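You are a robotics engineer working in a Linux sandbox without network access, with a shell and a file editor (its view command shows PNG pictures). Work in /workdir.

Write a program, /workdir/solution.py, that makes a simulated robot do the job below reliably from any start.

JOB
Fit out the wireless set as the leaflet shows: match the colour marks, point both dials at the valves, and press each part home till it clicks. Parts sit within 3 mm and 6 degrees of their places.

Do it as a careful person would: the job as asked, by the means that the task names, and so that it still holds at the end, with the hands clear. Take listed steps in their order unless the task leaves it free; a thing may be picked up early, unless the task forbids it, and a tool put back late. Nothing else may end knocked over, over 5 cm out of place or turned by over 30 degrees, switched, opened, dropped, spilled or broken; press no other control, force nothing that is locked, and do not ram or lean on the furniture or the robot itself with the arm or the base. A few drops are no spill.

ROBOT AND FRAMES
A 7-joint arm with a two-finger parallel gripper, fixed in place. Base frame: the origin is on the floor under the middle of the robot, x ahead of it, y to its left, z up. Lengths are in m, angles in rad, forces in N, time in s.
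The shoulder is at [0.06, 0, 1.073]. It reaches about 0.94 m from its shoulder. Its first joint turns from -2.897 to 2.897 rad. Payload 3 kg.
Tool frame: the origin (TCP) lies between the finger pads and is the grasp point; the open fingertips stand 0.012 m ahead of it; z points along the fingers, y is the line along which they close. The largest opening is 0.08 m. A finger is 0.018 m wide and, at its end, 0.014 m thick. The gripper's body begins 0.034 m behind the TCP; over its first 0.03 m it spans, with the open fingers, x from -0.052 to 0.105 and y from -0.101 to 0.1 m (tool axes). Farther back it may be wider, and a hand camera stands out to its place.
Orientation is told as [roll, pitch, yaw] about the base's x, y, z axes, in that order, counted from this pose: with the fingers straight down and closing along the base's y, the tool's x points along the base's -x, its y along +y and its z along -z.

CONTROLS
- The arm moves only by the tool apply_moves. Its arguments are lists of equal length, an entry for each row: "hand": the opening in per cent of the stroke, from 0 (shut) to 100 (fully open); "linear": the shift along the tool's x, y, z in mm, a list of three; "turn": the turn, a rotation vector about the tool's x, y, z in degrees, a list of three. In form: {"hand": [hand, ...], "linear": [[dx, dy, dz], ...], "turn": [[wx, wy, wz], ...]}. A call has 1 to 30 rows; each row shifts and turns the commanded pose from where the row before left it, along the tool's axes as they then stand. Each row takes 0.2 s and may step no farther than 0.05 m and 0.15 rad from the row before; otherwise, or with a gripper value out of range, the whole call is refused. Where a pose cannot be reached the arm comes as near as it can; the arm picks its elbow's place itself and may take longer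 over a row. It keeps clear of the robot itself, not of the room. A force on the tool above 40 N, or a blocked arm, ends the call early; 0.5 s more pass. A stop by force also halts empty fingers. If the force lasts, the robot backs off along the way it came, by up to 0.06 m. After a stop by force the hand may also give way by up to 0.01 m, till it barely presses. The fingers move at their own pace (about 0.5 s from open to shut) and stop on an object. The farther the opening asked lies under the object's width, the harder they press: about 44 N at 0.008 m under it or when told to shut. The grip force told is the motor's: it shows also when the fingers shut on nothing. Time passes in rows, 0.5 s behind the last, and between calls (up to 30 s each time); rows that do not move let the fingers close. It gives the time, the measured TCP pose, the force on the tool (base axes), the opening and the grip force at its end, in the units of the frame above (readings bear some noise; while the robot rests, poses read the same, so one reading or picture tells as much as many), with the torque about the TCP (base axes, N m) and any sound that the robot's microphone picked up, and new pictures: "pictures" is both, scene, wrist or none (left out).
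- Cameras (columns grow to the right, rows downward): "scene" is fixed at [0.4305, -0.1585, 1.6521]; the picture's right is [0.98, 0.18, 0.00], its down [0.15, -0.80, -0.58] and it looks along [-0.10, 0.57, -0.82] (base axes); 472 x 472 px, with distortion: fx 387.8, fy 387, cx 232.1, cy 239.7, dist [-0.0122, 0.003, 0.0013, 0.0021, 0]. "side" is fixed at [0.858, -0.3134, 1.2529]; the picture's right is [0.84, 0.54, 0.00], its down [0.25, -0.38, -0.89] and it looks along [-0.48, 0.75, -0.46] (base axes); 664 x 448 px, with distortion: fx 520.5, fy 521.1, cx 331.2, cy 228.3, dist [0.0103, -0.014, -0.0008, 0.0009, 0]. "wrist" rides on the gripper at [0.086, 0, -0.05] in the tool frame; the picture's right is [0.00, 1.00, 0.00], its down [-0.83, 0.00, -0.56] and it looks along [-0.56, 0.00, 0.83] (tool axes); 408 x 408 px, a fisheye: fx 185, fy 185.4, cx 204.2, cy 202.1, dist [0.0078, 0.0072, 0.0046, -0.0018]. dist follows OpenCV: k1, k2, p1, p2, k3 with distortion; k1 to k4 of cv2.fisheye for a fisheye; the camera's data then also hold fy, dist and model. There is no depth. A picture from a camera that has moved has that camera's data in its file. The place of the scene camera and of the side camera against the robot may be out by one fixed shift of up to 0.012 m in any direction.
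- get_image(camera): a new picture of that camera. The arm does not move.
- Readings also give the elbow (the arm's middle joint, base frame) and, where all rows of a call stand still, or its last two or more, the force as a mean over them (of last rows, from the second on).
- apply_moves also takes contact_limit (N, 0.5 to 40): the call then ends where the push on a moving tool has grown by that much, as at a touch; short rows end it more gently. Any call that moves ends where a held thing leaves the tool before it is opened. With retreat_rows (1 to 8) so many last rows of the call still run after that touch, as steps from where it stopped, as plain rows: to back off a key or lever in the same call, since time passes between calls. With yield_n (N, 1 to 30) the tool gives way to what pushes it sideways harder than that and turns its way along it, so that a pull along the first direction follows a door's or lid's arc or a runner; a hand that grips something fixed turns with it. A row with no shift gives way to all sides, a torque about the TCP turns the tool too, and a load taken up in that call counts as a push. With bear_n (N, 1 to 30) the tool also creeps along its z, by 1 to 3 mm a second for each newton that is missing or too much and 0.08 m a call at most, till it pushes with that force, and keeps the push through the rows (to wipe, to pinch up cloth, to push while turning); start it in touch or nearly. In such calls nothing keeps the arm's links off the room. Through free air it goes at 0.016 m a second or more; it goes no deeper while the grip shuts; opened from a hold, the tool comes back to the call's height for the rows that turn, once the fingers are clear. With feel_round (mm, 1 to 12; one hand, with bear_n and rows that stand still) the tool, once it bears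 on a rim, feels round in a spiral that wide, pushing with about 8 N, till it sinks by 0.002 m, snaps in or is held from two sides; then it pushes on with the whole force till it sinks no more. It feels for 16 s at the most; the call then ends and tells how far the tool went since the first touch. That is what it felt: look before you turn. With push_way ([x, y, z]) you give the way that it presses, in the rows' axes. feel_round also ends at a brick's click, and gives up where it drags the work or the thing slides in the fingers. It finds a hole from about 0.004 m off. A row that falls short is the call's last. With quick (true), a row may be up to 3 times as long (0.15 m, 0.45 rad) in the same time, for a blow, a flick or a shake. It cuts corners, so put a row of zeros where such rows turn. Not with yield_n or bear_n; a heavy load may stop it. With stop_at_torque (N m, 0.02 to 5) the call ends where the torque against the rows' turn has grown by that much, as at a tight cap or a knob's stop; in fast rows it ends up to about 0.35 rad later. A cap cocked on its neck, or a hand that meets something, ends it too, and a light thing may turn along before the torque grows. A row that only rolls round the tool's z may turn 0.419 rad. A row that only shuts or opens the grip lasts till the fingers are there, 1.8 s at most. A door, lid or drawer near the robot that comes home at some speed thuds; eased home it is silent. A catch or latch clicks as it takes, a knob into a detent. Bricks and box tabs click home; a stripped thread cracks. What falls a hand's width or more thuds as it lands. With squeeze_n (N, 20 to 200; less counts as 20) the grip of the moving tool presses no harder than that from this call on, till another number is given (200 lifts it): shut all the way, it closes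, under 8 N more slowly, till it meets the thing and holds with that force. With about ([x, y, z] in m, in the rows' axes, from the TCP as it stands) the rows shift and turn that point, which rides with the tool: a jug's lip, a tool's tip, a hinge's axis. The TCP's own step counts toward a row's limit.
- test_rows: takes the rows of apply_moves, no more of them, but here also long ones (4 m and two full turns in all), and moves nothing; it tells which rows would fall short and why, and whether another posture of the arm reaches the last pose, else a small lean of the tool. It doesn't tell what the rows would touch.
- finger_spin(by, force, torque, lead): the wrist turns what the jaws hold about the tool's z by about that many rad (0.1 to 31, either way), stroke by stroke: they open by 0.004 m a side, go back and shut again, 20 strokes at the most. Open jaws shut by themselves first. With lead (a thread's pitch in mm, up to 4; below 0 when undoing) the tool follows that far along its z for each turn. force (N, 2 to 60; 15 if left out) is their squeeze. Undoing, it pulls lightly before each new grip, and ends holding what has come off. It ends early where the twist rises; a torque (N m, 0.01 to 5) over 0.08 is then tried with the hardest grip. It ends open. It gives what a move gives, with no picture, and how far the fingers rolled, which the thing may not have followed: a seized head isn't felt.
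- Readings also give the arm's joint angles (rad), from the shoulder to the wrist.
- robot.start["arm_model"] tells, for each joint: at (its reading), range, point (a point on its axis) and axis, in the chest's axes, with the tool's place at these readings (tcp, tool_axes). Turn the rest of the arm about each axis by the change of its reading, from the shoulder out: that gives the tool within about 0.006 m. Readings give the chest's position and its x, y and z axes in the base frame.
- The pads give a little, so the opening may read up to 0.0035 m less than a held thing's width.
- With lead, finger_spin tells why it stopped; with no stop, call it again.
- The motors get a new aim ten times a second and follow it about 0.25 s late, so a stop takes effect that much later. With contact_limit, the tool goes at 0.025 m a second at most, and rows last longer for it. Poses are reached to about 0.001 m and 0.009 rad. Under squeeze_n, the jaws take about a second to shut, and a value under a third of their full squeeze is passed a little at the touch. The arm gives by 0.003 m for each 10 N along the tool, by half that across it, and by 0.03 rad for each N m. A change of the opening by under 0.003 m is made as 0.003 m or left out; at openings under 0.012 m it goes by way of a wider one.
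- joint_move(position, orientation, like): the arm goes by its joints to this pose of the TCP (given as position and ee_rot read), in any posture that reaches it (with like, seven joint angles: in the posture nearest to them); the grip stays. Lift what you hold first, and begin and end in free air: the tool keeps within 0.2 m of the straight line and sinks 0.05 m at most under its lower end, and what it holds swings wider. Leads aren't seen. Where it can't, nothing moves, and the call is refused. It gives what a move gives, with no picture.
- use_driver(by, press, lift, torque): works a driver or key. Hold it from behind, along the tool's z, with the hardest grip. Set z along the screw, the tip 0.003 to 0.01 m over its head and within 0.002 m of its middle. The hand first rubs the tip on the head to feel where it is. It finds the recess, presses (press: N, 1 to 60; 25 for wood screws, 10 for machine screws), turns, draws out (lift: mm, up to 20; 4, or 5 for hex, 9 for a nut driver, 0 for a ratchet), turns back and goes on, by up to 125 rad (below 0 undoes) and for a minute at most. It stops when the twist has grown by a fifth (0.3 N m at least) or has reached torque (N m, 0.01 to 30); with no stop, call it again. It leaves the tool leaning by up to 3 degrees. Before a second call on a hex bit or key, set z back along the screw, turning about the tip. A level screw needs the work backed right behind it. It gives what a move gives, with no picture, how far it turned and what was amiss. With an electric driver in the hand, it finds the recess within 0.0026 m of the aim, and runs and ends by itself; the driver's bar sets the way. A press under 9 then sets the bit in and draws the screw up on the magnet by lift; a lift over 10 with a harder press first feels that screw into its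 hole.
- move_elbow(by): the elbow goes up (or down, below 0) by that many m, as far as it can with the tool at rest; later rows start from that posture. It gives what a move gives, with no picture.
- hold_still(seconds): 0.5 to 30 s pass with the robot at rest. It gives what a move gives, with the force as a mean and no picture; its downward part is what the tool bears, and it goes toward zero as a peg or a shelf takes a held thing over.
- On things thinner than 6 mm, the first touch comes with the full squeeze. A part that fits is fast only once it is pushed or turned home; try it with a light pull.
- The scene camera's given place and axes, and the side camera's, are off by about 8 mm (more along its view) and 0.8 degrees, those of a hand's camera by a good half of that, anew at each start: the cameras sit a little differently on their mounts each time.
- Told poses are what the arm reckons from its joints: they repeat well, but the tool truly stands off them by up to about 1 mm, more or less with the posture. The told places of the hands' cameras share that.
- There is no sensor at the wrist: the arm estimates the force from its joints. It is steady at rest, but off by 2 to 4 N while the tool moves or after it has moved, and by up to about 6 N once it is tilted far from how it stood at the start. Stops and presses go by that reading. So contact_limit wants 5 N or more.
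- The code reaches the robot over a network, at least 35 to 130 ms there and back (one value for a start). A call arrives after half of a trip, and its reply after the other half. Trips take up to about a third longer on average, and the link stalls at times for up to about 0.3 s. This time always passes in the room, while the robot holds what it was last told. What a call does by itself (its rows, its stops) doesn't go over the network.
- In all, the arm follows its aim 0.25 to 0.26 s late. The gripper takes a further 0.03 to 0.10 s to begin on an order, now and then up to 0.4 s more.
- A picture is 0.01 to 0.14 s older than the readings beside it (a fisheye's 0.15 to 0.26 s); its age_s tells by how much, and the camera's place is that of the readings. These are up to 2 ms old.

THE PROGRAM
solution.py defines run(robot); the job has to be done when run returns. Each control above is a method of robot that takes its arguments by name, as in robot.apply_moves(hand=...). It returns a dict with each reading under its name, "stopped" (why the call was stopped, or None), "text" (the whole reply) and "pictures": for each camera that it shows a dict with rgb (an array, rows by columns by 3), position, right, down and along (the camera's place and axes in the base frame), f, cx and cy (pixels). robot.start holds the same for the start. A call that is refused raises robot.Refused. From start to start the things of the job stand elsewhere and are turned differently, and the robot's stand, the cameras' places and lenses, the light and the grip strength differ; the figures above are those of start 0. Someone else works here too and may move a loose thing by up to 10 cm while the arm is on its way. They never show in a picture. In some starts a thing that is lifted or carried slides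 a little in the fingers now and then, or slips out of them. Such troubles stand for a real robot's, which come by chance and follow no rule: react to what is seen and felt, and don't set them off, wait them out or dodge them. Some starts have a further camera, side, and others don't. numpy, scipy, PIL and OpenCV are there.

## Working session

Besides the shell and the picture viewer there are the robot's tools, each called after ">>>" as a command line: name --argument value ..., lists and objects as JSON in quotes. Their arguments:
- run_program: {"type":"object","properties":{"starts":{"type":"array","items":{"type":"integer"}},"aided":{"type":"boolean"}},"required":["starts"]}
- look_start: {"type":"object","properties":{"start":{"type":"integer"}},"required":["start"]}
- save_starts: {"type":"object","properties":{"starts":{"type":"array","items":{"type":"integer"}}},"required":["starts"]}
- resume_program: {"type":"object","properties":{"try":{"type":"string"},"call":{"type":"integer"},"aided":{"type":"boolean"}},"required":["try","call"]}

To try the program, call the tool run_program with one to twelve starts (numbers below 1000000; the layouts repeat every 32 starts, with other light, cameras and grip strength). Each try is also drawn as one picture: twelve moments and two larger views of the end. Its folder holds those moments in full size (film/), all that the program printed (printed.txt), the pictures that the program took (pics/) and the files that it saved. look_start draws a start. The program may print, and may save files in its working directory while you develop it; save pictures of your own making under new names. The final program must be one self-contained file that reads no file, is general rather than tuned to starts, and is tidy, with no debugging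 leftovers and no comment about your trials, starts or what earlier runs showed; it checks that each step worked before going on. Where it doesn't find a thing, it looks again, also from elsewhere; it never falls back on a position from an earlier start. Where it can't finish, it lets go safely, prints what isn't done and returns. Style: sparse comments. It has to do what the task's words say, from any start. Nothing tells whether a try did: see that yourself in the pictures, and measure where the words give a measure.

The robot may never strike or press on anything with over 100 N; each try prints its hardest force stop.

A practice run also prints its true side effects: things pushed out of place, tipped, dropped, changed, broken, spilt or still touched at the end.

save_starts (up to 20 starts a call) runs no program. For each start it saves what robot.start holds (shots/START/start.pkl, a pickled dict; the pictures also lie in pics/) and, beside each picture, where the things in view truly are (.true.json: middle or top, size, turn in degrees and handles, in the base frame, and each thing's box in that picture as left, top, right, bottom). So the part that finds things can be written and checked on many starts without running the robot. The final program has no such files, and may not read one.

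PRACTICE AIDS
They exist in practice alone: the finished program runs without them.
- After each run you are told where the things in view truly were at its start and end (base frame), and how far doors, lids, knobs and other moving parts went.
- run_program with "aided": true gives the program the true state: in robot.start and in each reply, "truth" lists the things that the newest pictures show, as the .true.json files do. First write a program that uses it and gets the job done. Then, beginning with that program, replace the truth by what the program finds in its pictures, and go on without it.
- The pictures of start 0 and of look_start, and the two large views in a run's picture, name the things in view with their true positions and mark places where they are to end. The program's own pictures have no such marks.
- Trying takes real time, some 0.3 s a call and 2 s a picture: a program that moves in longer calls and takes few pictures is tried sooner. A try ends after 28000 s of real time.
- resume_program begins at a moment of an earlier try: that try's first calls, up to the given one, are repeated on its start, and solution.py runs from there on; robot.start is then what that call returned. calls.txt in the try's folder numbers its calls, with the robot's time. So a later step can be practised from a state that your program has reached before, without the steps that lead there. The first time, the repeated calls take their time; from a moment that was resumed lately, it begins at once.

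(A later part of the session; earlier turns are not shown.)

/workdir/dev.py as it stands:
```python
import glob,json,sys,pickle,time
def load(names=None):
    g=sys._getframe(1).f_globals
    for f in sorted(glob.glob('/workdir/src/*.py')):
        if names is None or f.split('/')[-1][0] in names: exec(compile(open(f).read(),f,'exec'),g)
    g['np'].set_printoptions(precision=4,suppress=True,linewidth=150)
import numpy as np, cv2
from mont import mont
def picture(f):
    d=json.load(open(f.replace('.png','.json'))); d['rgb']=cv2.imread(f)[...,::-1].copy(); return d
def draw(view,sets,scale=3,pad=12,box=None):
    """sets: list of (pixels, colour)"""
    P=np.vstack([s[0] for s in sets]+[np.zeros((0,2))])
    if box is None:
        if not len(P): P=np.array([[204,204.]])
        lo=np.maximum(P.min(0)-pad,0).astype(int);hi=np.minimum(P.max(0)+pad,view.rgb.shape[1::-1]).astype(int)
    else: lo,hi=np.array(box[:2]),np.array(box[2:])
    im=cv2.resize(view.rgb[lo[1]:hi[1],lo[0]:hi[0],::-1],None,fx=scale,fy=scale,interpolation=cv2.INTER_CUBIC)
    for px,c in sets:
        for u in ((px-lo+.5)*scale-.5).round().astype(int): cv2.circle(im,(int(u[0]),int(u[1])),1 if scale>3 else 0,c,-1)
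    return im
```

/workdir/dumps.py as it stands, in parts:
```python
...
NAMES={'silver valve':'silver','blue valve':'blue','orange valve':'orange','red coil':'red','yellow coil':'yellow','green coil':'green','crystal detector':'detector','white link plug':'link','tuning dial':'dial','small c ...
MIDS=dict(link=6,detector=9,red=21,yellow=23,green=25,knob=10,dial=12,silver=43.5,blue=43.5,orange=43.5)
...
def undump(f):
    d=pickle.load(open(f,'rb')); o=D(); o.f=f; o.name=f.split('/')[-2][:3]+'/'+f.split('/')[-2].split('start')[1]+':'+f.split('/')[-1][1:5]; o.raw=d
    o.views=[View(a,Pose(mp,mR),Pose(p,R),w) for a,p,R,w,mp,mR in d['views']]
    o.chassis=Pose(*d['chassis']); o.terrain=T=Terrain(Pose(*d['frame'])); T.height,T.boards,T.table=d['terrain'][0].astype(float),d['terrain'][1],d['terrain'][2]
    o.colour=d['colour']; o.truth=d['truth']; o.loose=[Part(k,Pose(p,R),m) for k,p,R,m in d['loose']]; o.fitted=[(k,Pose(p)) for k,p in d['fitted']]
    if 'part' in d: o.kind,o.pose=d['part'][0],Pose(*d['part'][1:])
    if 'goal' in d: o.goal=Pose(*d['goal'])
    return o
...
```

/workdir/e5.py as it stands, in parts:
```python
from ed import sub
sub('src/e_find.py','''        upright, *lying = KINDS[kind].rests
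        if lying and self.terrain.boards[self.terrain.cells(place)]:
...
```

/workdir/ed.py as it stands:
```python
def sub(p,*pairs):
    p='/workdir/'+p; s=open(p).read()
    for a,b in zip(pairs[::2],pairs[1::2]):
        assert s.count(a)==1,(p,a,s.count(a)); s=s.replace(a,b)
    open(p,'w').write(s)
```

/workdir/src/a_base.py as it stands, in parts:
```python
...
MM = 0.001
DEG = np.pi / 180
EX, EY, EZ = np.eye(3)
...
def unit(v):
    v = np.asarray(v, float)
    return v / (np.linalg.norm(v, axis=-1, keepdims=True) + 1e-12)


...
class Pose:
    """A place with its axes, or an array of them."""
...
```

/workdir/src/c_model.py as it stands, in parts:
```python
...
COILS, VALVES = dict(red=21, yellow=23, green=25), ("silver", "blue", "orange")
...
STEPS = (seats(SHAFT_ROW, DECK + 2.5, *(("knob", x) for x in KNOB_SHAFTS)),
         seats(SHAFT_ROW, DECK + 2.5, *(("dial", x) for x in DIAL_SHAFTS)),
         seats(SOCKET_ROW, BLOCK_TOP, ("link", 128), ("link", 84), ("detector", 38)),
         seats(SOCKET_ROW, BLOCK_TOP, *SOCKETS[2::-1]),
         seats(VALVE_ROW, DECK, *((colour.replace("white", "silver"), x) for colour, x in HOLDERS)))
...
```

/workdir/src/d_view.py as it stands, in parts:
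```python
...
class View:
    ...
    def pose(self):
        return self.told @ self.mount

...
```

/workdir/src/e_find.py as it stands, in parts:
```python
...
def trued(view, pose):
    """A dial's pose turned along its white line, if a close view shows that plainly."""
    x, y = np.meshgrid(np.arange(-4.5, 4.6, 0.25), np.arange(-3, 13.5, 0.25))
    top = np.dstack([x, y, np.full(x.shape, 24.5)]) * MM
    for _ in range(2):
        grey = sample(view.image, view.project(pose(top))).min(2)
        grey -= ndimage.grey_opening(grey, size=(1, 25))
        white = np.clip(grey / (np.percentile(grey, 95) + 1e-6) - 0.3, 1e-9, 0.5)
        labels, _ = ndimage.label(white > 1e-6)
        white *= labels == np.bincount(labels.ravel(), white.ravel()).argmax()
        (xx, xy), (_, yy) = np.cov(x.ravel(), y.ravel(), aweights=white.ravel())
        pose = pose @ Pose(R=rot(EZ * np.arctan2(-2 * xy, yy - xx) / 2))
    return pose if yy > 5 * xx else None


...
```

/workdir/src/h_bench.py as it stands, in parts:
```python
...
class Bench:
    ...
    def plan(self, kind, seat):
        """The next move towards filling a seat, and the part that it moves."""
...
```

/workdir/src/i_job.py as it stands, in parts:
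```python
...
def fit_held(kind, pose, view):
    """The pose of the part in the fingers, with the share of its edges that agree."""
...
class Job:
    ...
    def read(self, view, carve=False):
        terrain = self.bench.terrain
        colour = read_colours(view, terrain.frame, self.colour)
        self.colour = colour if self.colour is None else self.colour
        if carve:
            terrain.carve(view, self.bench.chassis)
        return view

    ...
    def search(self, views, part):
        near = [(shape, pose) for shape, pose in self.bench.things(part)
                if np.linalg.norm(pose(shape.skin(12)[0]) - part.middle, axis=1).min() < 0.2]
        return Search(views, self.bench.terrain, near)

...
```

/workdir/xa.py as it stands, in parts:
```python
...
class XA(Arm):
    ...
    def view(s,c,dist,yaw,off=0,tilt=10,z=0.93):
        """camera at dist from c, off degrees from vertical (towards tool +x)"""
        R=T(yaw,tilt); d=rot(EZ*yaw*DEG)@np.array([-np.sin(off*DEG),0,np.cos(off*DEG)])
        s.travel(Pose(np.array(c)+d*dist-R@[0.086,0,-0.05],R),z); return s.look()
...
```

View /workdir/v/a.png

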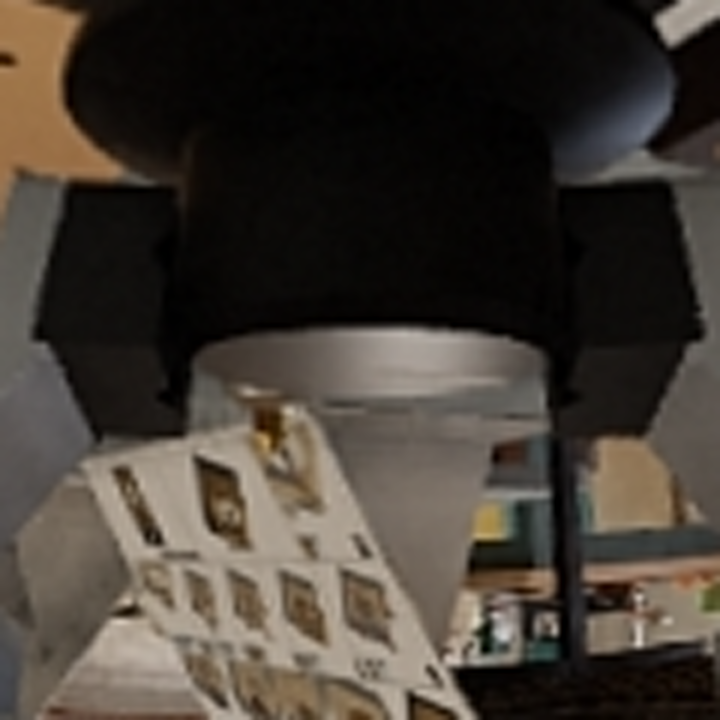

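```bash
cd /workdir; cat > t65.py <<'E'
from dumps import *
def dial_yaw(o,pose):
    ts=[t for t in o.truth if t['name']=='tuning dial']
    c=pose(EZ*.012); t=min(ts,key=lambda t:np.linalg.norm(c-t['centre']))
    return t['yaw']
def yaw(p): return np.arctan2(p.R[1,0],p.R[0,0])/DEG
w=lambda a:(a+180)%360-180
rows=[]
for f in pickle.load(open('dialdumps.pkl','rb')):
    if 'align' not in f: continue
    o=undump(f); v=o.views[0]; t=dial_yaw(o,o.pose)
    p,share=fit_held('dial',o.pose,v); e=trued(v,p)
    cs=unit(v.pose.p-p(EZ*.0245))@p.R[:,2]
    rows.append((cs,w(yaw(o.pose)-t),w(yaw(p)-t),w(yaw(e)-t) if e else np.nan,share,o.name))
rows.sort()
for r in rows: print('%.2f prior %5.1f fit %5.1f trued %5.1f share %.2f %s'%r)
E
time python3 t65.py > o65.txt; awk '{ if ($3>1.6||$3<-1.6||$5>1.6||$5<-1.6||$7>1.6||$7<-1.6||$1<0.35) print }' o65.txt | head -70; wc -l o65.txt
```

```text
0.20 prior   0.0 fit   0.0 trued  -3.9 share 0.88 031/68:0153
0.20 prior   0.6 fit   0.7 trued   0.2 share 0.88 024/31:0144
0.20 prior   0.1 fit   0.1 trued  -0.4 share 0.88 024/29:0171
0.24 prior  -0.0 fit  -0.0 trued   1.4 share 0.80 022/8:0186
0.26 prior   0.4 fit   0.5 trued   1.4 share 0.88 028/64:0130
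0.26 prior  -1.0 fit  -1.0 trued  -0.2 share 0.87 022/13:0152
0.30 prior   1.1 fit   1.0 trued   0.9 share 0.82 021/22:0192
0.31 prior  -0.1 fit  -0.1 trued  40.0 share 0.77 025/36:0176
0.32 prior  -0.3 fit  -0.3 trued   0.2 share 0.75 021/6:0182
0.39 prior  -5.0 fit  -4.9 trued  -0.6 share 0.91 024/4:0167
0.42 prior  -3.2 fit  -3.1 trued   0.7 share 0.70 024/21:0155
0.44 prior   2.0 fit   2.0 trued   0.1 share 0.64 021/5:0146
0.45 prior   2.9 fit   2.9 trued  -0.7 share 0.70 022/14:0152
0.45 prior   4.1 fit   4.0 trued  -0.6 share 0.76 022/14:0173
0.46 prior  -3.2 fit  -3.1 trued  -1.6 share 0.84 022/7:0141
0.50 prior   1.0 fit   1.1 trued   2.4 share 0.84 022/12:0153
0.50 prior   1.2 fit   1.2 trued  -2.3 share 0.68 024/27:0153
0.65 prior  -2.0 fit  -2.0 trued  -0.2 share 0.76 022/17:0134
0.66 prior   3.1 fit   3.0 trued   0.0 share 0.69 021/5:0125
0.69 prior  -2.0 fit  -2.0 trued  -0.1 share 0.77 022/16:0139
0.69 prior   2.8 fit   2.8 trued   0.0 share 0.72 024/30:0178
0.70 prior  -1.8 fit  -1.8 trued  -2.3 share 0.59 031/73:0127
0.71 prior   0.2 fit   0.2 trued   1.7 share 0.86 026/52:0154
0.72 prior  -2.1 fit  -2.0 trued  -0.1 share 0.83 021/24:0139
0.72 prior   3.9 fit   3.8 trued  -0.0 share 0.78 021/24:0160
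168 o65.txt
real	0m7.158s
user	0m6.709s
sys	0m0.211s
```

```bash
cd /workdir; python3 - <<'E'
from ed import sub
sub('src/e_find.py', '''    return pose if yy > 5 * xx else None
''', '''    facing = unit(view.pose.p - pose(top[0, 0])) @ pose.R[:, 2]
    return pose if yy > 5 * xx and facing > 0.36 else None
''')
E
python3 t65.py | head -14; grep -n "silver" runs/031_start73/log.txt | grep -E "align|PLAN" | cut -c1-250; grep -n "review" runs/031_start73/log.txt | cut -c1-700; ls runs/031_start73/*.png runs/031_start73/film | tail -20; cat runs/031_start73/printed.txt
```

```text
0.20 prior   0.0 fit   0.0 trued   nan share 0.88 031/68:0153
0.20 prior   0.6 fit   0.7 trued   nan share 0.88 024/31:0144
0.20 prior   0.1 fit   0.1 trued   nan share 0.88 024/29:0171
0.24 prior  -0.0 fit  -0.0 trued   nan share 0.80 022/8:0186
0.26 prior   0.4 fit   0.5 trued   nan share 0.88 028/64:0130
0.26 prior  -1.0 fit  -1.0 trued   nan share 0.87 022/13:0152
0.30 prior   1.1 fit   1.0 trued   nan share 0.82 021/22:0192
0.31 prior  -0.1 fit  -0.1 trued   nan share 0.77 025/36:0176
0.32 prior  -0.3 fit  -0.3 trued   nan share 0.75 021/6:0182
0.39 prior  -5.0 fit  -4.9 trued  -0.6 share 0.91 024/4:0167
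0.42 prior  -3.2 fit  -3.1 trued   0.7 share 0.70 024/21:0155
0.42 prior   0.8 fit   0.7 trued  -0.8 share 0.84 022/17:0159
0.44 prior   2.0 fit   2.0 trued   0.1 share 0.64 021/5:0146
0.44 prior   0.0 fit   0.1 trued   0.5 share 0.68 031/68:0130
192: 652 2664 PLAN fit silver [-290.  -85.   65.] -> [124.  71.] c0.0 (az112 ln0 cam+0) (az85 ln0 cam-0)
194: 660 2687 PLAN fit silver [-324. -157.   65.] -> [124.  71.] c0.0 (az110 ln0 cam-0) (az85 ln0 cam-0)
197: 674 2726 align silver 0.86 d [ 0.2  0.2 -0.1] [-0.1  0.2  0. ] set 0.81 [0.1 0.1 0.3] model ERR [1.5 0.7 0.7] tilt 0/0 fit ERR [1.5 0.8 0.9] tilt 0/0
223: 734 2926 PLAN fit silver [-257. -157.   65.] -> [-0. 71.] c0.1 (az-108 ln30 cam+30) (az-135 ln30 cam+30)
226: 749 2973 align silver 0.7 d [-0.9  0.8 -1. ] [-0.5 -0.4 -0.3] set 0.53 [ 0.1  0.2 -0.1] model ERR [ 0.7  1.1 -0.9] tilt 0/4 fit ERR [-0.3  1.6 -0.5] tilt 1/4
251: 808 3188 PLAN fit silver [-291.  -85.   65.] -> [-124.   71.] c0.0 (az-10 ln0 cam-0) (az85 ln0 cam-0)
254: 821 3221 align silver 0.81 d [ 0.1  0.1 -0.3] [-0.   0.2 -0. ] set 0.72 [ 0.6  0.  -0.3] model ERR [ 0.6 -0.5 -0.2] tilt 0/0 fit ERR [ 0.7 -0.5  0.1] tilt 0/0
262: 842 3274 review kno 0.98 [-0.3  0.6  0.2] kno 0.98 [-0.2  0.5  0.3] kno 0.96 [-0.2  0.3  0.4] dia 0.84 [ 0.1  0.3 -0.1] ptr 0 dia 0.82 [-0.1  0.9  0.7] ptr 9 det 0.77 [-0.3  1.   0.2] lin 0.95 [ 0.2  0.2 -0.1] lin 0.91 [ 0.5  0.3 -0.2] gre 0.89 [-0.7  0.1  1.2] yel 0.81 [-0.5 -0.7  0.8] red 0.90 [ 0.2 -0.3 -0.1] sil 0.74 [-1.  -0.3 -0.2] ora 0.82 [-0.8  0.   0.9] sil 0.73 [ 0.7 -0.4  1.3] blu 0.76 [-0.1  0.5  1.4] sil 0.80 [-0.8 -0.1  0. ]
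runs/031_start73/m0767_inspect.png
runs/031_start73/m0772_recheck.png
runs/031_start73/m0788_recheck.png
runs/031_start73/m0798_align.png
runs/031_start73/m0813_recheck.png
runs/031_start73/m0821_align.png

runs/031_start73/film:
00_0s.png
01_48s.png
02_114s.png
03_163s.png
04_228s.png
05_362s.png
06_450s.png
07_617s.png
08_871s.png
09_1075s.png
10_1256s.png
11_1396s.png
While fitting the dial: the held thing left the tool; the commanded pose is now the measured one
While fitting the green coil: it did not go into its socket
While fitting the green coil: a part slipped out of the hand
While fitting the green coil: a part slipped out of the hand
All parts clicked home.
```

```bash
cd /workdir; ls runs/031_start73 | grep -v -E "^(d|m)[0-9]"; cat > t66.py <<'E'
from dumps import *
import glob,sys
for f in sorted(glob.glob('runs/0[23]*/d*_review.pkl')):
    d=pickle.load(open(f,'rb')); S=Pose(*d['chassis']); T=d['truth']
    st=[t for t in T if 'set' in t['name'] or 'chassis' in t['name']]
    out=[]
    for kind,seat in sum(STEPS,[]):
        c=(S@seat)(EZ*MIDS[kind]*MM); ts=[t for t in T if NAMES.get(t['name'])==kind]
        if not ts: continue
        t=min(ts,key=lambda t:np.linalg.norm(c-t['centre'])); out.append((kind,(t['centre']-c)/MM,t['tilt']))
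    m=np.median([o[1] for o in out],0)
    bad=['%s %s t%s'%(k,(e-m).round(1),t) for k,e,t in out if 1.7<np.linalg.norm(e-m)<10 or (t>1 and np.linalg.norm(e-m)<10)]
    print(f.split('/')[1],len(out),m.round(1),bad)
E
python3 t66.py
```

```text
calls.txt
film
film.png
log.txt
pics
printed.txt
solution.py
021_start0 16 [ 0.4 -0.4 -0.6] []
021_start1 16 [-0.  -0.7 -1.1] ['silver [-0.3 -3.9  0.1] t5', 'silver [0.1 0.8 0.1] t2']
021_start10 16 [-0.6 -0.4 -0.6] ['silver [ 1.6 -0.2  0.2] t2', 'silver [ 1.8  0.7 -0.1] t3']
021_start19 16 [-0.   0.9 -0. ] ['silver [3.  1.6 1.3] t5']
021_start2 16 [ 0.5 -0.7  0.3] ['orange [-1.2 -0.1  0.1] t2', 'silver [-2.3 -1.1  0. ] t3']
021_start22 16 [-0.7  0.4  0.1] []
021_start24 16 [-0.3  1.2  1.1] []
021_start25 16 [ -0.2  -0.5 -53.4] []
021_start26 16 [ 0.2  0.2 -1.2] ['silver [1.5 1.6 0.2] t3', 'silver [0.9 1.4 0.1] t3', 'silver [-0.7  1.1  0. ] t2']
021_start28 16 [0.1 0.4 0.1] []
021_start5 16 [-1.2  0.1 -1.5] ['silver [1.7 1.1 0. ] t3', 'blue [2.8 1.1 0.1] t4', 'silver [-0.2 -0.9  0.1] t2']
021_start6 16 [-0.8  0.3 -1.7] ['silver [ 1.  -1.9  0. ] t2']
022_start12 16 [ 0.9 -0.6  0.6] ['silver [0.7 1.9 0.1] t3']
022_start13 16 [-0.5  0.2 -0.4] []
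022_start14 16 [ 0.1 -0.4  0.4] []
022_start15 16 [-0.1  1.6 -0.5] []
022_start16 16 [ 0.2  1.2 -0.1] []
022_start17 16 [-0.6  0.9 -0.5] []
022_start19 16 [0.  0.9 0.4] []
022_start25 16 [-0.2  0.  -0.6] ['silver [-0.2  0.1  0.1] t2']
022_start28 16 [-0.   0.4 -0.2] ['silver [ 0.4 -0.8  0. ] t2']
022_start7 16 [-0.   0.1 -0.1] ['silver [-1.4  0.   0.2] t2']
022_start8 16 [ 0.3  0.2 -0.6] ['silver [1.  1.1 0.1] t2']
024_start18 16 [-0.2 -0.2 -0.3] ['blue [0.9 0.9 0.1] t2', 'silver [-1.3 -0.1  0.1] t2']
024_start20 16 [-0.4  0.9 -1.4] []
024_start21 16 [0.4 0.3 0.1] []
024_start23 16 [ 0.1  0.1 -0.2] []
024_start27 16 [ 0.9 -0.7 -0.6] []
024_start29 16 [-0.1  1.   0. ] []
024_start30 16 [ 0.2 -0.4  0.2] ['silver [-0.6  0.5  0. ] t2']
024_start31 16 [0.4 0.8 0.1] []
024_start4 16 [0.7 0.5 0.1] []
024_start43 16 [  0.1   0.7 -17. ] []
024_start7 16 [0.1 0.1 0.2] []
024_start9 16 [ 0.6 -0.4 -0.1] ['silver [ 0.8 -0.9  0.2] t2']
025_start32 16 [ 0.4 -0.3 -0. ] []
025_start33 16 [-0.9  0.2 -1.6] ['silver [0.5 1.8 0.1] t4', 'blue [ 0.8 -0.2  0.1] t2', 'orange [-0.8  0.6  0.1] t2', 'silver [-0.5  1.5  0. ] t3']
025_start34 16 [ 0.6 -0.1  0.1] []
025_start35 16 [-0.3  0.9 -1. ] ['silver [1.7 0.1 0.2] t2', 'silver [-0.2  1.1  0.1] t2']
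025_start36 16 [ 0.1  0.4 -0.1] ['silver [-0.2  0.9  0.1] t2']
025_start37 16 [ 0.4 -0.8  0.4] []
025_start38 16 [-0.  -0.1 -0.8] ['blue [ 0.7 -0.9  0.1] t2']
025_start39 16 [-0.3  0.  -0.7] []
025_start40 16 [ 0.5  0.2 -0.8] ['blue [-1.3  1.2  0. ] t2']
025_start41 16 [-0.  -1.  -0.5] []
025_start42 16 [-0.6  0.6 -0.4] []
025_start43 16 [ 0.1  0.4 -0.7] []
026_start44 16 [-0.3  0.6 -0.7] []
026_start45 16 [ 0.5 -0.3 -0.6] []
026_start46 16 [ 1.   0.2 -0.4] []
026_start47 16 [-0.6  0.5 -1.3] ['blue [-0.1 -2.   0.2] t3']
026_start48 16 [ 0.2  0.5 -0.3] ['blue [ 0.8 -0.9  0.1] t2']
026_start49 16 [-0.3 -0.6 -0.7] ['blue [0.9 1.9 0.1] t3', 'silver [ 0.9 -1.1  0.1] t2', 'orange [-1.2  1.9  0.2] t3']
026_start50 16 [-0.4  0.2 -1. ] ['blue [1.7 1.1 0.1] t3']
026_start51 16 [-1.3  0.  -1.3] ['blue [0.  0.8 0.1] t2', 'orange [-2.4 -0.3  0.1] t3']
026_start52 16 [-1.8  0.6 -1. ] ['orange [-0.2  1.   0. ] t2']
026_start53 16 [ 0.3 -0.4 -0.1] []
026_start54 16 [-0.7  0.8 -1.2] []
026_start55 16 [0.8 0.  0.3] []
028_start53 16 [ 0.6 -0.6  0.2] ['blue [-3.4  2.2  0.1] t5']
028_start56 16 [-0.   0.3 -0.4] ['blue [-0.   1.6  0.1] t2', 'silver [0.2 1.5 0.1] t3', 'orange [-0.5  1.5  0.2] t2']
028_start57 16 [-0.5  0.6 -0.7] ['silver [0.2 0.4 0.1] t2']
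028_start58 16 [-0.4 -0.3 -1.5] []
028_start59 16 [-0.3  1.  -0.3] []
028_start60 16 [-0.5  0.3 -0.8] []
028_start61 16 [-0.   1.3 -0.5] ['blue [ 0.6 -0.8  0.2] t2', 'silver [ 0.7 -0.8  0.1] t2', 'silver [0.  1.2 0.1] t2']
028_start62 16 [0.3 0.2 0. ] []
028_start63 16 [-0.4  0.5 -0.5] []
028_start64 16 [ 1.2 -1.4 -0.8] ['dial [-1.6 -0.1 -0.8] t0']
028_start65 16 [ 0.2 -0.8 -0.7] ['blue [0.7 0.  0.1] t2']
028_start66 16 [0.5 0.8 0.3] []
031_start67 16 [-0.1  0.4 -0.6] []
031_start68 16 [-0.1  0.4 -0.1] ['blue [0.6 0.2 0.1] t2']
031_start69 16 [-0.3  0.2 -0.6] []
031_start70 16 [ 0.3  0.1 -0.4] ['blue [ 0.9 -1.1  0.2] t2']
031_start71 16 [-0.3 -0.  -0.4] []
031_start72 16 [-0.2 -0.3 -0.2] []
031_start73 16 [-0.6 -0.4 -0.8] ['silver [ 2.8 -0.   0.1] t3']
031_start74 16 [-0.8 -0.4 -1.6] ['silver [1.  0.6 0.1] t2', 'blue [1.2 0.5 0.1] t2', 'silver [0.8 1.1 0.2] t2']
031_start82 16 [0.3 0.1 0.1] []
031_start86 16 [-0.3 -1.  -1.6] []
031_start91 16 [ 0.4 -0.2 -0.1] ['blue [0.8 0.3 0.2] t2']
031_start93 16 [-0.5 -0.6 -0.2] []
```

```bash
cd /workdir; cat src/f_arm.py | sed -n 60,190p; sed -n 1,157p src/c_model.py
```

```text
        return q[i] if room[i] > 0 else joints

    def tool_at(self, q):
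        return Pose(*self.forward(q[None])[:2])[0]


class Trouble(Exception):
    """Things are not as they were taken to be."""


class Arm:
    CAMERA, SIGHT = np.array([0.086, 0, -0.05]), np.array([-0.56, 0, 0.83])

    def __init__(self, robot):
        self.robot, self.reading = robot, robot.start
        self.kinematics = Kinematics(robot.start)
        self.aim, self.opening = self.pose, 0.08
        self.mount, self.clicked = Pose(), False

    @property
    def pose(self):
        turn = Rotation.from_euler("xyz", self.reading["ee_rot"]).as_matrix()
        return Pose(self.reading["position"], turn @ DOWN)

    @property
    def joints(self):
        return np.array(self.reading["joint angles"])

    @property
    def width(self):
        return self.reading["width"]

    @property
    def force(self):
        return np.array(self.reading["ft_force"])

    def take(self, reading, aim):
        self.reading = reading
        self.aim = self.pose if reading["stopped"] else aim
        self.clicked |= bool(re.search(r"heard:.*(snap|click)", reading["text"]))
        dev_reading(self) #dev
        return reading["stopped"]

    def follow(self, *poses, step=0.04, rest=0, **options):
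        """Goes through the poses in straight lines; returns why it stopped, if it did."""
        path = [self.aim]
        for goal in poses:
            last = path[-1]
            count = int(np.ceil(max(np.linalg.norm(goal.p - last.p) / step, 1e-3,
                                    np.linalg.norm(rotvec(goal.R @ last.R.T)) / 0.14)))
            path += [last.towards(goal, (i + 1) / count) for i in range(count)]
        path += [path[-1]] * rest
        rows = [a.inv() @ b for a, b in zip(path, path[1:])]
        for first in range(0, len(rows), 30):
            batch = rows[first:first + 30]
            reading = self.robot.apply_moves(
                hand=[float(self.opening / 0.08 * 100)] * len(batch),
                linear=[(row.p / MM).tolist() for row in batch],
                turn=[(rotvec(row.R) / DEG).tolist() for row in batch], **options)
            if self.take(reading, path[first + len(batch)]):
                return reading["stopped"]
        return None

    def lift_to(self, q):
        """Straight up to the height that the tool has in a posture."""
        by = self.kinematics.tool_at(q).p[2] - self.aim.p[2]
        return self.follow(self.aim.shifted(by * EZ)) if by > 2 * MM else None

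    def swing(self, q):
        """Goes by the joints to a posture, in pieces that stray little from straight lines."""
        way, goal = np.linspace(self.joints, q, 21), self.kinematics.tool_at(q)
        p, R, _, _ = self.kinematics.forward(way)
        if (np.linalg.norm(p - np.linspace(p[0], p[-1], 21), axis=1).max() > 0.13
                or p[:, 2].min() < min(p[0, 2], p[-1, 2]) - 0.03):
            self.swing(way[10])
            way, p, R = way[10:], p[10:], R[10:]
        angles = Rotation.from_matrix(goal.R @ DOWN).as_euler("xyz")
        try:
            stopped = self.take(self.robot.joint_move(
                position=goal.p.tolist(), orientation=angles.tolist(), like=q.tolist()), goal)
        except self.robot.Refused:
            note("refused", self.joints, q, str(sys.exc_info()[1])[:300]) #dev
            stopped = self.follow(*Pose(p, R)[2:-1:2], goal, step=0.03)
            if np.linalg.norm(self.pose.p - goal.p) > 0.01 or not alike(self.pose, goal, 5):
                stopped = stopped or "the arm fell short"
        if stopped:
            raise Trouble(stopped)

    def settle(self, goal, tolerance=0.45 * MM, **options):
        """Goes to a pose and takes out what error is left."""
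        stopped = self.follow(goal, rest=1, **options)
        for _ in range(2):
            error = goal.p - self.pose.p
            if not stopped and tolerance < np.linalg.norm(error) < 4 * MM:
                stopped = self.follow(self.aim.shifted(error))
        return stopped

    def touch_down(self, goal, gently):
        """Goes to a pose from above, the last stretch slowly, and stops at a touch."""
        steps = goal.shifted(np.arange(gently, -MM, -2 * MM)[:, None] * EZ)
        self.follow(*steps, contact_limit=6, rest=1)

    def feel(self, width):
        """Bears down and feels round for a hole, in a spiral of so many mm."""
        self.follow(rest=1, bear_n=12, feel_round=width, push_way=(-self.aim.R[2]).tolist())
        self.aim = self.pose

    def press(self, limit, lowest):
        """Pushes straight down, giving way to the sides, till it clicks."""
        while not self.clicked and self.force[2] < limit - 1.5 and self.pose.p[2] > lowest:
            aside = self.force * [1, 1, 0]
            aside *= 0.25 * (np.linalg.norm(aside) > 1.5)
            down = np.clip((limit - self.force[2]) / 2.2, 1.5, 5)
            stopped = self.follow(self.aim.shifted((aside - down * EZ) * MM), step=0.003)
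            note("press", (self.pose.p[2] - lowest) / MM, self.force, (self.pose.p - self.aim.p) / MM) #dev
            if stopped or self.pose.p[2] - self.aim.p[2] > 0.035:
                break

    def ease(self):
        self.follow(Pose(self.pose.p, self.aim.R))

    def grip(self, opening):
        if abs(opening - self.opening) > 0.5 * MM:
            self.opening = float(np.clip(opening, 0, 0.08))
            self.follow(rest=1)

    def picture(self, camera):
        return self.robot.get_image(camera=camera)["pictures"][camera]

    def look(self):
        return View(self.picture("wrist"), self.mount, self.pose, self.width)


# Log brightness, redness and blueness of each material against the table: mean and spread.
COLOURS = dict(
    table=(0.0, 0.08, 0.0, 0.012, 0.0, 0.012), shadow=(-0.35, 0.25, 0.0, 0.02, 0.0, 0.018),
    wood=(-0.05, 0.25, 0.28, 0.04, -0.33, 0.05), black=(-1.22, 0.4, 0.08, 0.055, -0.01, 0.055),
    white=(0.45, 0.25, 0.025, 0.03, 0.01, 0.025), cream=(0.2, 0.35, 0.085, 0.03, -0.13, 0.04),
    brass=(-0.45, 0.4, 0.21, 0.085, -0.38, 0.15), red=(-0.7, 0.35, 1.0, 0.17, -0.06, 0.07),
    yellow=(-0.15, 0.4, 0.18, 0.06, -0.82, 0.15), green=(-0.55, 0.35, -0.52, 0.14, -0.51, 0.09),
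    blue=(-0.7, 0.4, -0.15, 0.15, 0.45, 0.15), orange=(-0.4, 0.4, 0.52, 0.08, -0.55, 0.13),
    brown=(-1.2, 0.4, 0.28, 0.09, -0.1, 0.1), silver=(-0.15, 0.35, 0.09, 0.08, -0.04, 0.08),
    blue_glass=(-1.25, 0.35, 0.02, 0.12, 0.33, 0.17), glass=(-0.9, 0.45, 0.11, 0.11, -0.11, 0.15),
    orange_glass=(-1.1, 0.3, 0.65, 0.18, -0.27, 0.14), hole=(-1.5, 0.4, 0.25, 0.12, -0.3, 0.15))
MATERIAL = {name: i for i, name in enumerate(COLOURS)}
MEAN, SPREAD = np.array(list(COLOURS.values())).reshape(-1, 3, 2).transpose(2, 0, 1)
TINT = np.exp(MEAN @ [[1, 1, 1], [2 / 3, -1 / 3, -1 / 3], [-1 / 3, -1 / 3, 2 / 3]])

# Places on the set, in mm from the middle of its underside: x to the right, y to the back.
DECK, BLOCK_TOP = 40.5, 54.3
SHAFT_ROW, SOCKET_ROW, VALVE_ROW = -67.4, 4.6, 70.8
KNOB_SHAFTS, DIAL_SHAFTS = (-50, 0, 50), (-118, 118)
SOCKETS = (("red", -122), ("yellow", -68), ("green", -14), ("brass", 38),
           ("white", 84), ("white", 128))
HOLDERS = (("white", -124), ("blue", -62), ("white", 0), ("orange", 62), ("white", 124))


def set_shape():
    shape = Shape(3).box("black", (0, 0, DECK - 2), (318, 208.5, 4))
    for colour, x in SOCKETS:
        shape.box(colour, (x, SOCKET_ROW, DECK), (34, 53, 0.2))
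        shape.box("brown", (x, SOCKET_ROW, (DECK + BLOCK_TOP) / 2), (17.6, 37.4, BLOCK_TOP - DECK))
        for y in (-9.5, 9.5):
            shape.turned((x, SOCKET_ROW + y, BLOCK_TOP + 0.1),
                         [(4.4, 0, "brass"), (1.9, 0, "hole"), (0, 0, "hole")])
    for colour, x in HOLDERS:
        shape.turned((x, VALVE_ROW, DECK + 0.1),
                     [(26, 0, colour), (18, 0, "hole"), (18, 8.3, "silver"), (14.3, 8.3, "hole"),
                      (14.3, 0, colour), (0, 0, colour)])
    for x in KNOB_SHAFTS + DIAL_SHAFTS:
        shape.turned((x, SHAFT_ROW, DECK),
                     [(5.6, 2, "silver"), (2.7, 2, "brass"), (2.7, 12, "brass"), (0, 12, "brass")])
    return shape


SET = set_shape()
PLINTH = Shape().box("brown", (0, 0, 18), (330, 221, 36))


def with_pins(shape):
    for y in (-9.5, 9.5):
        shape.turned((0, y, 0), [(0, -12, "brass"), (1.2, -12, "brass"), (2, -10, "brass"),
                                 (2, 0, "brass")])
    return shape


def coil_shape(colour, radius):
    shape = with_pins(Shape().box("black", (0, 0, 6.5), (16, 32, 13)))
    return shape.turned((0, 0, 12 + radius),
                        [(11.5, -8, "wood"), (13.3, -8, colour), (radius, -8, colour),
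                         (radius, 8, colour), (13.3, 8, "wood"), (11.5, 8, "hole"),
                         (11.5, -8, "hole")], axis=0)


def detector_shape():
    shape = with_pins(Shape().box("black", (0, 0, 6.5), (16, 34, 13)))
    return shape.turned((0, 0, 21.4), [(0, -17, "brass"), (8.7, -17, "brass"), (8.7, -11, "brass"),
                                       (7.5, -11, "glass"), (7.5, 11, "brass"), (8.7, 11, "brass"),
                                       (8.7, 17, "brass"), (0, 17, "brass")], axis=1)


def round_shape(material, profile):
    return Shape().turned((0, 0, 0), [(radius, height, material) for radius, height in profile])


def valve_shape(band, glass):
    bulb = ((13.2, 27), (13.7, 34), (16.5, 42), (19, 50), (20, 58), (19.8, 65), (16, 71), (11, 76),
            (3, 81), (0, 87))
    return Shape().turned((0, 0, 0), [(0, 0, "brown"), (13.1, 0, "brown"), (13.1, 17, "brown"),
                                      (14, 17, band), (14, 24.5, "brown")]
                          + [(radius, height, glass) for radius, height in bulb])


COILS, VALVES = dict(red=21, yellow=23, green=25), ("silver", "blue", "orange")
PLUGS = ("link", "detector", *COILS)
SHAPES = dict(
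    knob=round_shape("cream", [(0, 0), (12.3, 0), (12.3, 4), (10.7, 5), (10.7, 18), (7, 21.5),
                               (0, 21.5)]),
    dial=round_shape("black", [(0, 0), (26.7, 0), (26.7, 2.4), (16, 6), (16, 22.3), (14, 24.5),
                               (0, 24.5)]).box("white", (0, 7, 24.5), (2.5, 14, 0.2)),
    link=with_pins(Shape().box("white", (0, 0, 12), (16, 34, 24))),
    detector=detector_shape(),
    **{colour: coil_shape(colour, radius) for colour, radius in COILS.items()},
    silver=valve_shape("white", "silver"), blue=valve_shape("blue", "blue_glass"),
    orange=valve_shape("orange", "orange_glass"))

# How high valves stand in their racks, and plugs on their boards.
RACK_FLOOR, BOARD_TOP = 7.5 * MM, 19 * MM

# A way to rest: the part's axes and the height of its middle (None: on anything level).
Rest = namedtuple("Rest", "R height")
# How a kind is told: its chief materials, their middle, their blob's size, its ways to rest.
Kind = namedtuple("Kind", "looks middle blob rests")


def describe(looks, middle, blob, lying=None):
    rests = [Rest(np.eye(3), None if lying else middle * MM)]
    for side in (-1, 1) if lying else ():
        rests.append(Rest(rot(EY * side * lying[0] * DEG), lying[1] * MM))
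    return Kind(looks, EZ * middle * MM, blob, rests)


KINDS = dict(
    green=describe(["green"], 37, 13, (90, 8)), yellow=describe(["yellow"], 35, 12, (90, 8)),
    red=describe(["red"], 33, 11, (90, 8)), dial=describe(["black"], 12, 13),
    blue=describe(["blue_glass"], 57, 11, (84, 19.4)),
    orange=describe(["orange_glass"], 57, 11, (84, 19.4)),
    silver=describe(["silver"], 57, 11, (84, 19.4)), knob=describe(["cream"], 12, 7),
    link=describe(["white"], 12, 8, (90, 8)),
    detector=describe(["brass", "black", "glass"], 14, 9, (90, 8.3)))


def symmetries(kind):
    return spins(1 if kind == "dial" else 24 if kind == "knob" or kind in VALVES else 2)


def levelled(kind, pose):
    """The same pose with a round part's y axis laid level."""
    z = pose.R[:, 2]
    if len(symmetries(kind).p) < 3 or abs(z[2]) > 0.98:
        return pose
    y = unit(np.cross(z, EZ))
    return Pose(pose.p, np.c_[np.cross(y, z), y, z])


def seats(row, z, *places):
    return [(kind, Pose(np.array([x, row, z]) * MM)) for kind, x in places]


# The leaflet's steps: the parts of each, with their seats in the set's frame.
STEPS = (seats(SHAFT_ROW, DECK + 2.5, *(("knob", x) for x in KNOB_SHAFTS)),
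         seats(SHAFT_ROW, DECK + 2.5, *(("dial", x) for x in DIAL_SHAFTS)),
         seats(SOCKET_ROW, BLOCK_TOP, ("link", 128), ("link", 84), ("detector", 38)),
         seats(SOCKET_ROW, BLOCK_TOP, *SOCKETS[2::-1]),
         seats(VALVE_ROW, DECK, *((colour.replace("white", "silver"), x) for colour, x in HOLDERS)))


def finger_shape(opening, shape=None):
    shape, inner = shape or Shape(), opening / MM / 2
    for side in (-1, 1):
        shape.box("black", (0, side * (inner + 7.3), 2.5), (18, 14.6, 19))
        shape.box("white", (0, side * (inner + 14), -11), (20, 14, 10))
        shape.box("white", (0, side * (inner + 20), -25), (23, 14, 20))
    return shape


def palm_shape():
    return Shape().box("white", (0, 0, -47), (39, 204, 26)).box("white", (0, 0, -86), (52, 206, 52))
```

```bash
cd /workdir; cat > t67.py <<'E'
from dumps import *
import glob,sys,re
rows=[]
for f in sorted(glob.glob('runs/02[4-9]*/d*_review.pkl')+glob.glob('runs/03*/d*_review.pkl')):
    d=pickle.load(open(f,'rb')); S=Pose(*d['chassis']); T=d['truth']; run=f.split('/')[1]; out={}
    es=[]
    for kind,seat in sum(STEPS,[]):
        c=(S@seat)(EZ*MIDS[kind]*MM); ts=[t for t in T if NAMES.get(t['name'])==kind]
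        if not ts: continue
        t=min(ts,key=lambda t:np.linalg.norm(c-t['centre'])); es.append((t['centre']-c)/MM)
        if kind in VALVES: out[round(seat.p[0]*1000)]=((t['centre']-c)/MM,t['tilt'])
    m=np.median(es,0); L=open('runs/%s/log.txt'%run).read().split('\n'); plan=None; last={}
    for i,l in enumerate(L):
        if 'PLAN fit' in l and any(k in l for k in VALVES):
            g=re.search(r'\[(.*?)\] -> \[(.*?)\] c(\S+) (\(.*?\)) (\(.*?\))',l); plan=g
        if ' align ' in l and any(k in l for k in VALVES) and 'tilt' in l:
            x=round(float(plan.group(2).split()[0])); tl=l.split('tilt ')[-1].split('/')
            tr=[q for q in L[i+1:i+5] if ' try ' in q or ' felt ' in q]
            last[x]=(int(l.split()[0]),plan.group(1).split()[2],plan.group(4),plan.group(5),tl,' '.join(re.sub(r'\s+',' ',q.split(None,2)[2]) for q in tr))
    for x,v in last.items():
        k=min(out,key=lambda k:abs(k-x)); e,t=out[k]
        if np.linalg.norm(e-m)<10: rows.append((t,np.linalg.norm((e-m)[:2]),int(v[4][1]),run,x,v))
pickle.dump(rows,open('vt.pkl','wb'))
H=np.zeros((8,7),int)
for r in rows: H[min(r[2],7),min(r[0],6)]+=1
print('rows: tilt in hand, columns: final'); print(H)
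for r in sorted(rows,key=lambda r:-r[1])[:26]: print('final t%d %.1fmm hand t%d'%r[:3],r[3],r[4],*r[5])
E
python3 t67.py
```

```text
rows: tilt in hand, columns: final
[[78 37 12  2  1  0  0]
 [61 59  9  3  0  0  0]
 [ 2  2  2  0  0  0  0]
 [ 2  4  3  0  0  0  0]
 [ 0  1  0  2  0  1  0]
 [ 0  0  2  0  0  0  0]
 [ 0  0  0  1  0  0  0]
 [ 0  0  0  0  0  0  0]]
final t5 4.0mm hand t4 028_start53 -62 460 65. (az164 ln15 cam+15) (az-135 ln15 cam+15) ['1', '4'] try 11.31 [-3.5 -2.7 10.6] felt [-4.2 -6.1 4.7] [-0.4 -2.1 0.3]
final t3 2.8mm hand t4 031_start73 0 749 65. (az-108 ln30 cam+30) (az-135 ln30 cam+30) ['1', '4'] try 3.1 [ 0. -1.1 9.6]
final t3 2.4mm hand t0 026_start51 62 479 64. (az-31 ln10 cam-10) (az-120 ln10 cam-10) ['0', '0'] 
final t3 2.3mm hand t4 026_start49 62 582 20. (az-130 ln54 cam+54) (az-45 ln30 cam-30) ['1', '4'] 
final t3 2.1mm hand t6 026_start49 -62 714 19. (az-135 ln54 cam+54) (az-150 ln30 cam-30) ['1', '6'] try 10.74 [-1. -1.1 10.2] felt [-2.5 1. 5.3] [1.4 0.5 0.8]
final t3 2.0mm hand t1 026_start47 -62 692 65. (az86 ln30 cam+30) (az-135 ln30 cam+30) ['0', '1'] 
final t3 2.0mm hand t1 026_start50 -62 617 20. (az-129 ln54 cam+54) (az-45 ln30 cam-30) ['1', '1'] try 6.17 [-0.4 1.9 9.6]
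final t4 1.9mm hand t0 025_start33 -124 594 65. (az17 ln10 cam-10) (az-75 ln10 cam-10) ['0', '0'] 
final t2 1.8mm hand t1 025_start40 -62 589 64. (az-30 ln5 cam-5) (az-120 ln5 cam-5) ['1', '1'] 
final t2 1.7mm hand t2 025_start35 -124 947 20. (az-120 ln49 cam+49) (az-135 ln35 cam-35) ['1', '2'] try 5.8 [-1.4 -0.7 9.9]
final t1 1.6mm hand t1 028_start64 124 544 19. (az-109 ln49 cam+49) (az-30 ln35 cam-35) ['1', '1'] 
final t2 1.6mm hand t0 028_start56 -62 829 65. (az73 ln10 cam-10) (az-60 ln10 cam-10) ['1', '0'] 
final t3 1.6mm hand t0 025_start33 124 808 20. (az-8 ln24 cam-18) (az-30 ln65 cam+65) ['0', '0'] 
final t2 1.6mm hand t0 028_start56 62 939 19. (az-31 ln49 cam+49) (az-45 ln35 cam-35) ['0', '0'] 
final t3 1.6mm hand t1 028_start56 0 886 19. (az-148 ln54 cam+54) (az-60 ln30 cam-30) ['0', '1'] try 5.14 [-0.8 0.5 9.5]
final t0 1.5mm hand t0 024_start30 -62 684 19. (az75 ln54 cam+54) (az-45 ln30 cam-30) ['0', '0'] 
final t1 1.4mm hand t0 028_start56 124 965 19. (az105 ln34 cam+34) (az-30 ln50 cam-50) ['0', '0'] try 5.29 [-2.3 1. 11.1]
final t2 1.4mm hand t0 031_start70 -62 589 65. (az179 ln30 cam+30) (az-135 ln30 cam+30) ['0', '0'] try 4.79 [-1.2 -0.8 9.6]
final t2 1.4mm hand t0 031_start74 124 500 65. (az97 ln10 cam-10) (az-105 ln10 cam-10) ['1', '0'] try 5.54 [-2.6 -0.7 10.4]
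final t1 1.4mm hand t1 031_start91 0 618 19. (az-120 ln54 cam+54) (az-105 ln30 cam-30) ['0', '1'] 
final t2 1.4mm hand t1 026_start49 0 608 64. (az165 ln20 cam+20) (az-135 ln20 cam+20) ['1', '1'] 
final t1 1.3mm hand t0 026_start51 124 447 64. (az18 ln10 cam-10) (az-105 ln10 cam-10) ['0', '0'] try 4.26 [-3.1 -0.8 9.8]
final t0 1.3mm hand t1 025_start42 -124 592 64. (az99 ln5 cam-5) (az-90 ln5 cam-5) ['0', '1'] try 5.07 [-3.2 -1.9 10.2]
final t2 1.3mm hand t1 024_start18 -62 696 20. (az-112 ln54 cam+54) (az-45 ln30 cam-30) ['0', '1'] try 6.14 [-1.9 0.2 11.1]
final t2 1.3mm hand t0 031_start74 -62 639 65. (az89 ln10 cam-10) (az-120 ln10 cam-10) ['0', '0'] try 7.49 [ 1.8 -0.7 10.7]
final t2 1.3mm hand t3 024_start18 124 555 65. (az20 ln5 cam-5) (az-105 ln5 cam-5) ['1', '3'] try 5.32 [-2.4 0. 10.5]
```

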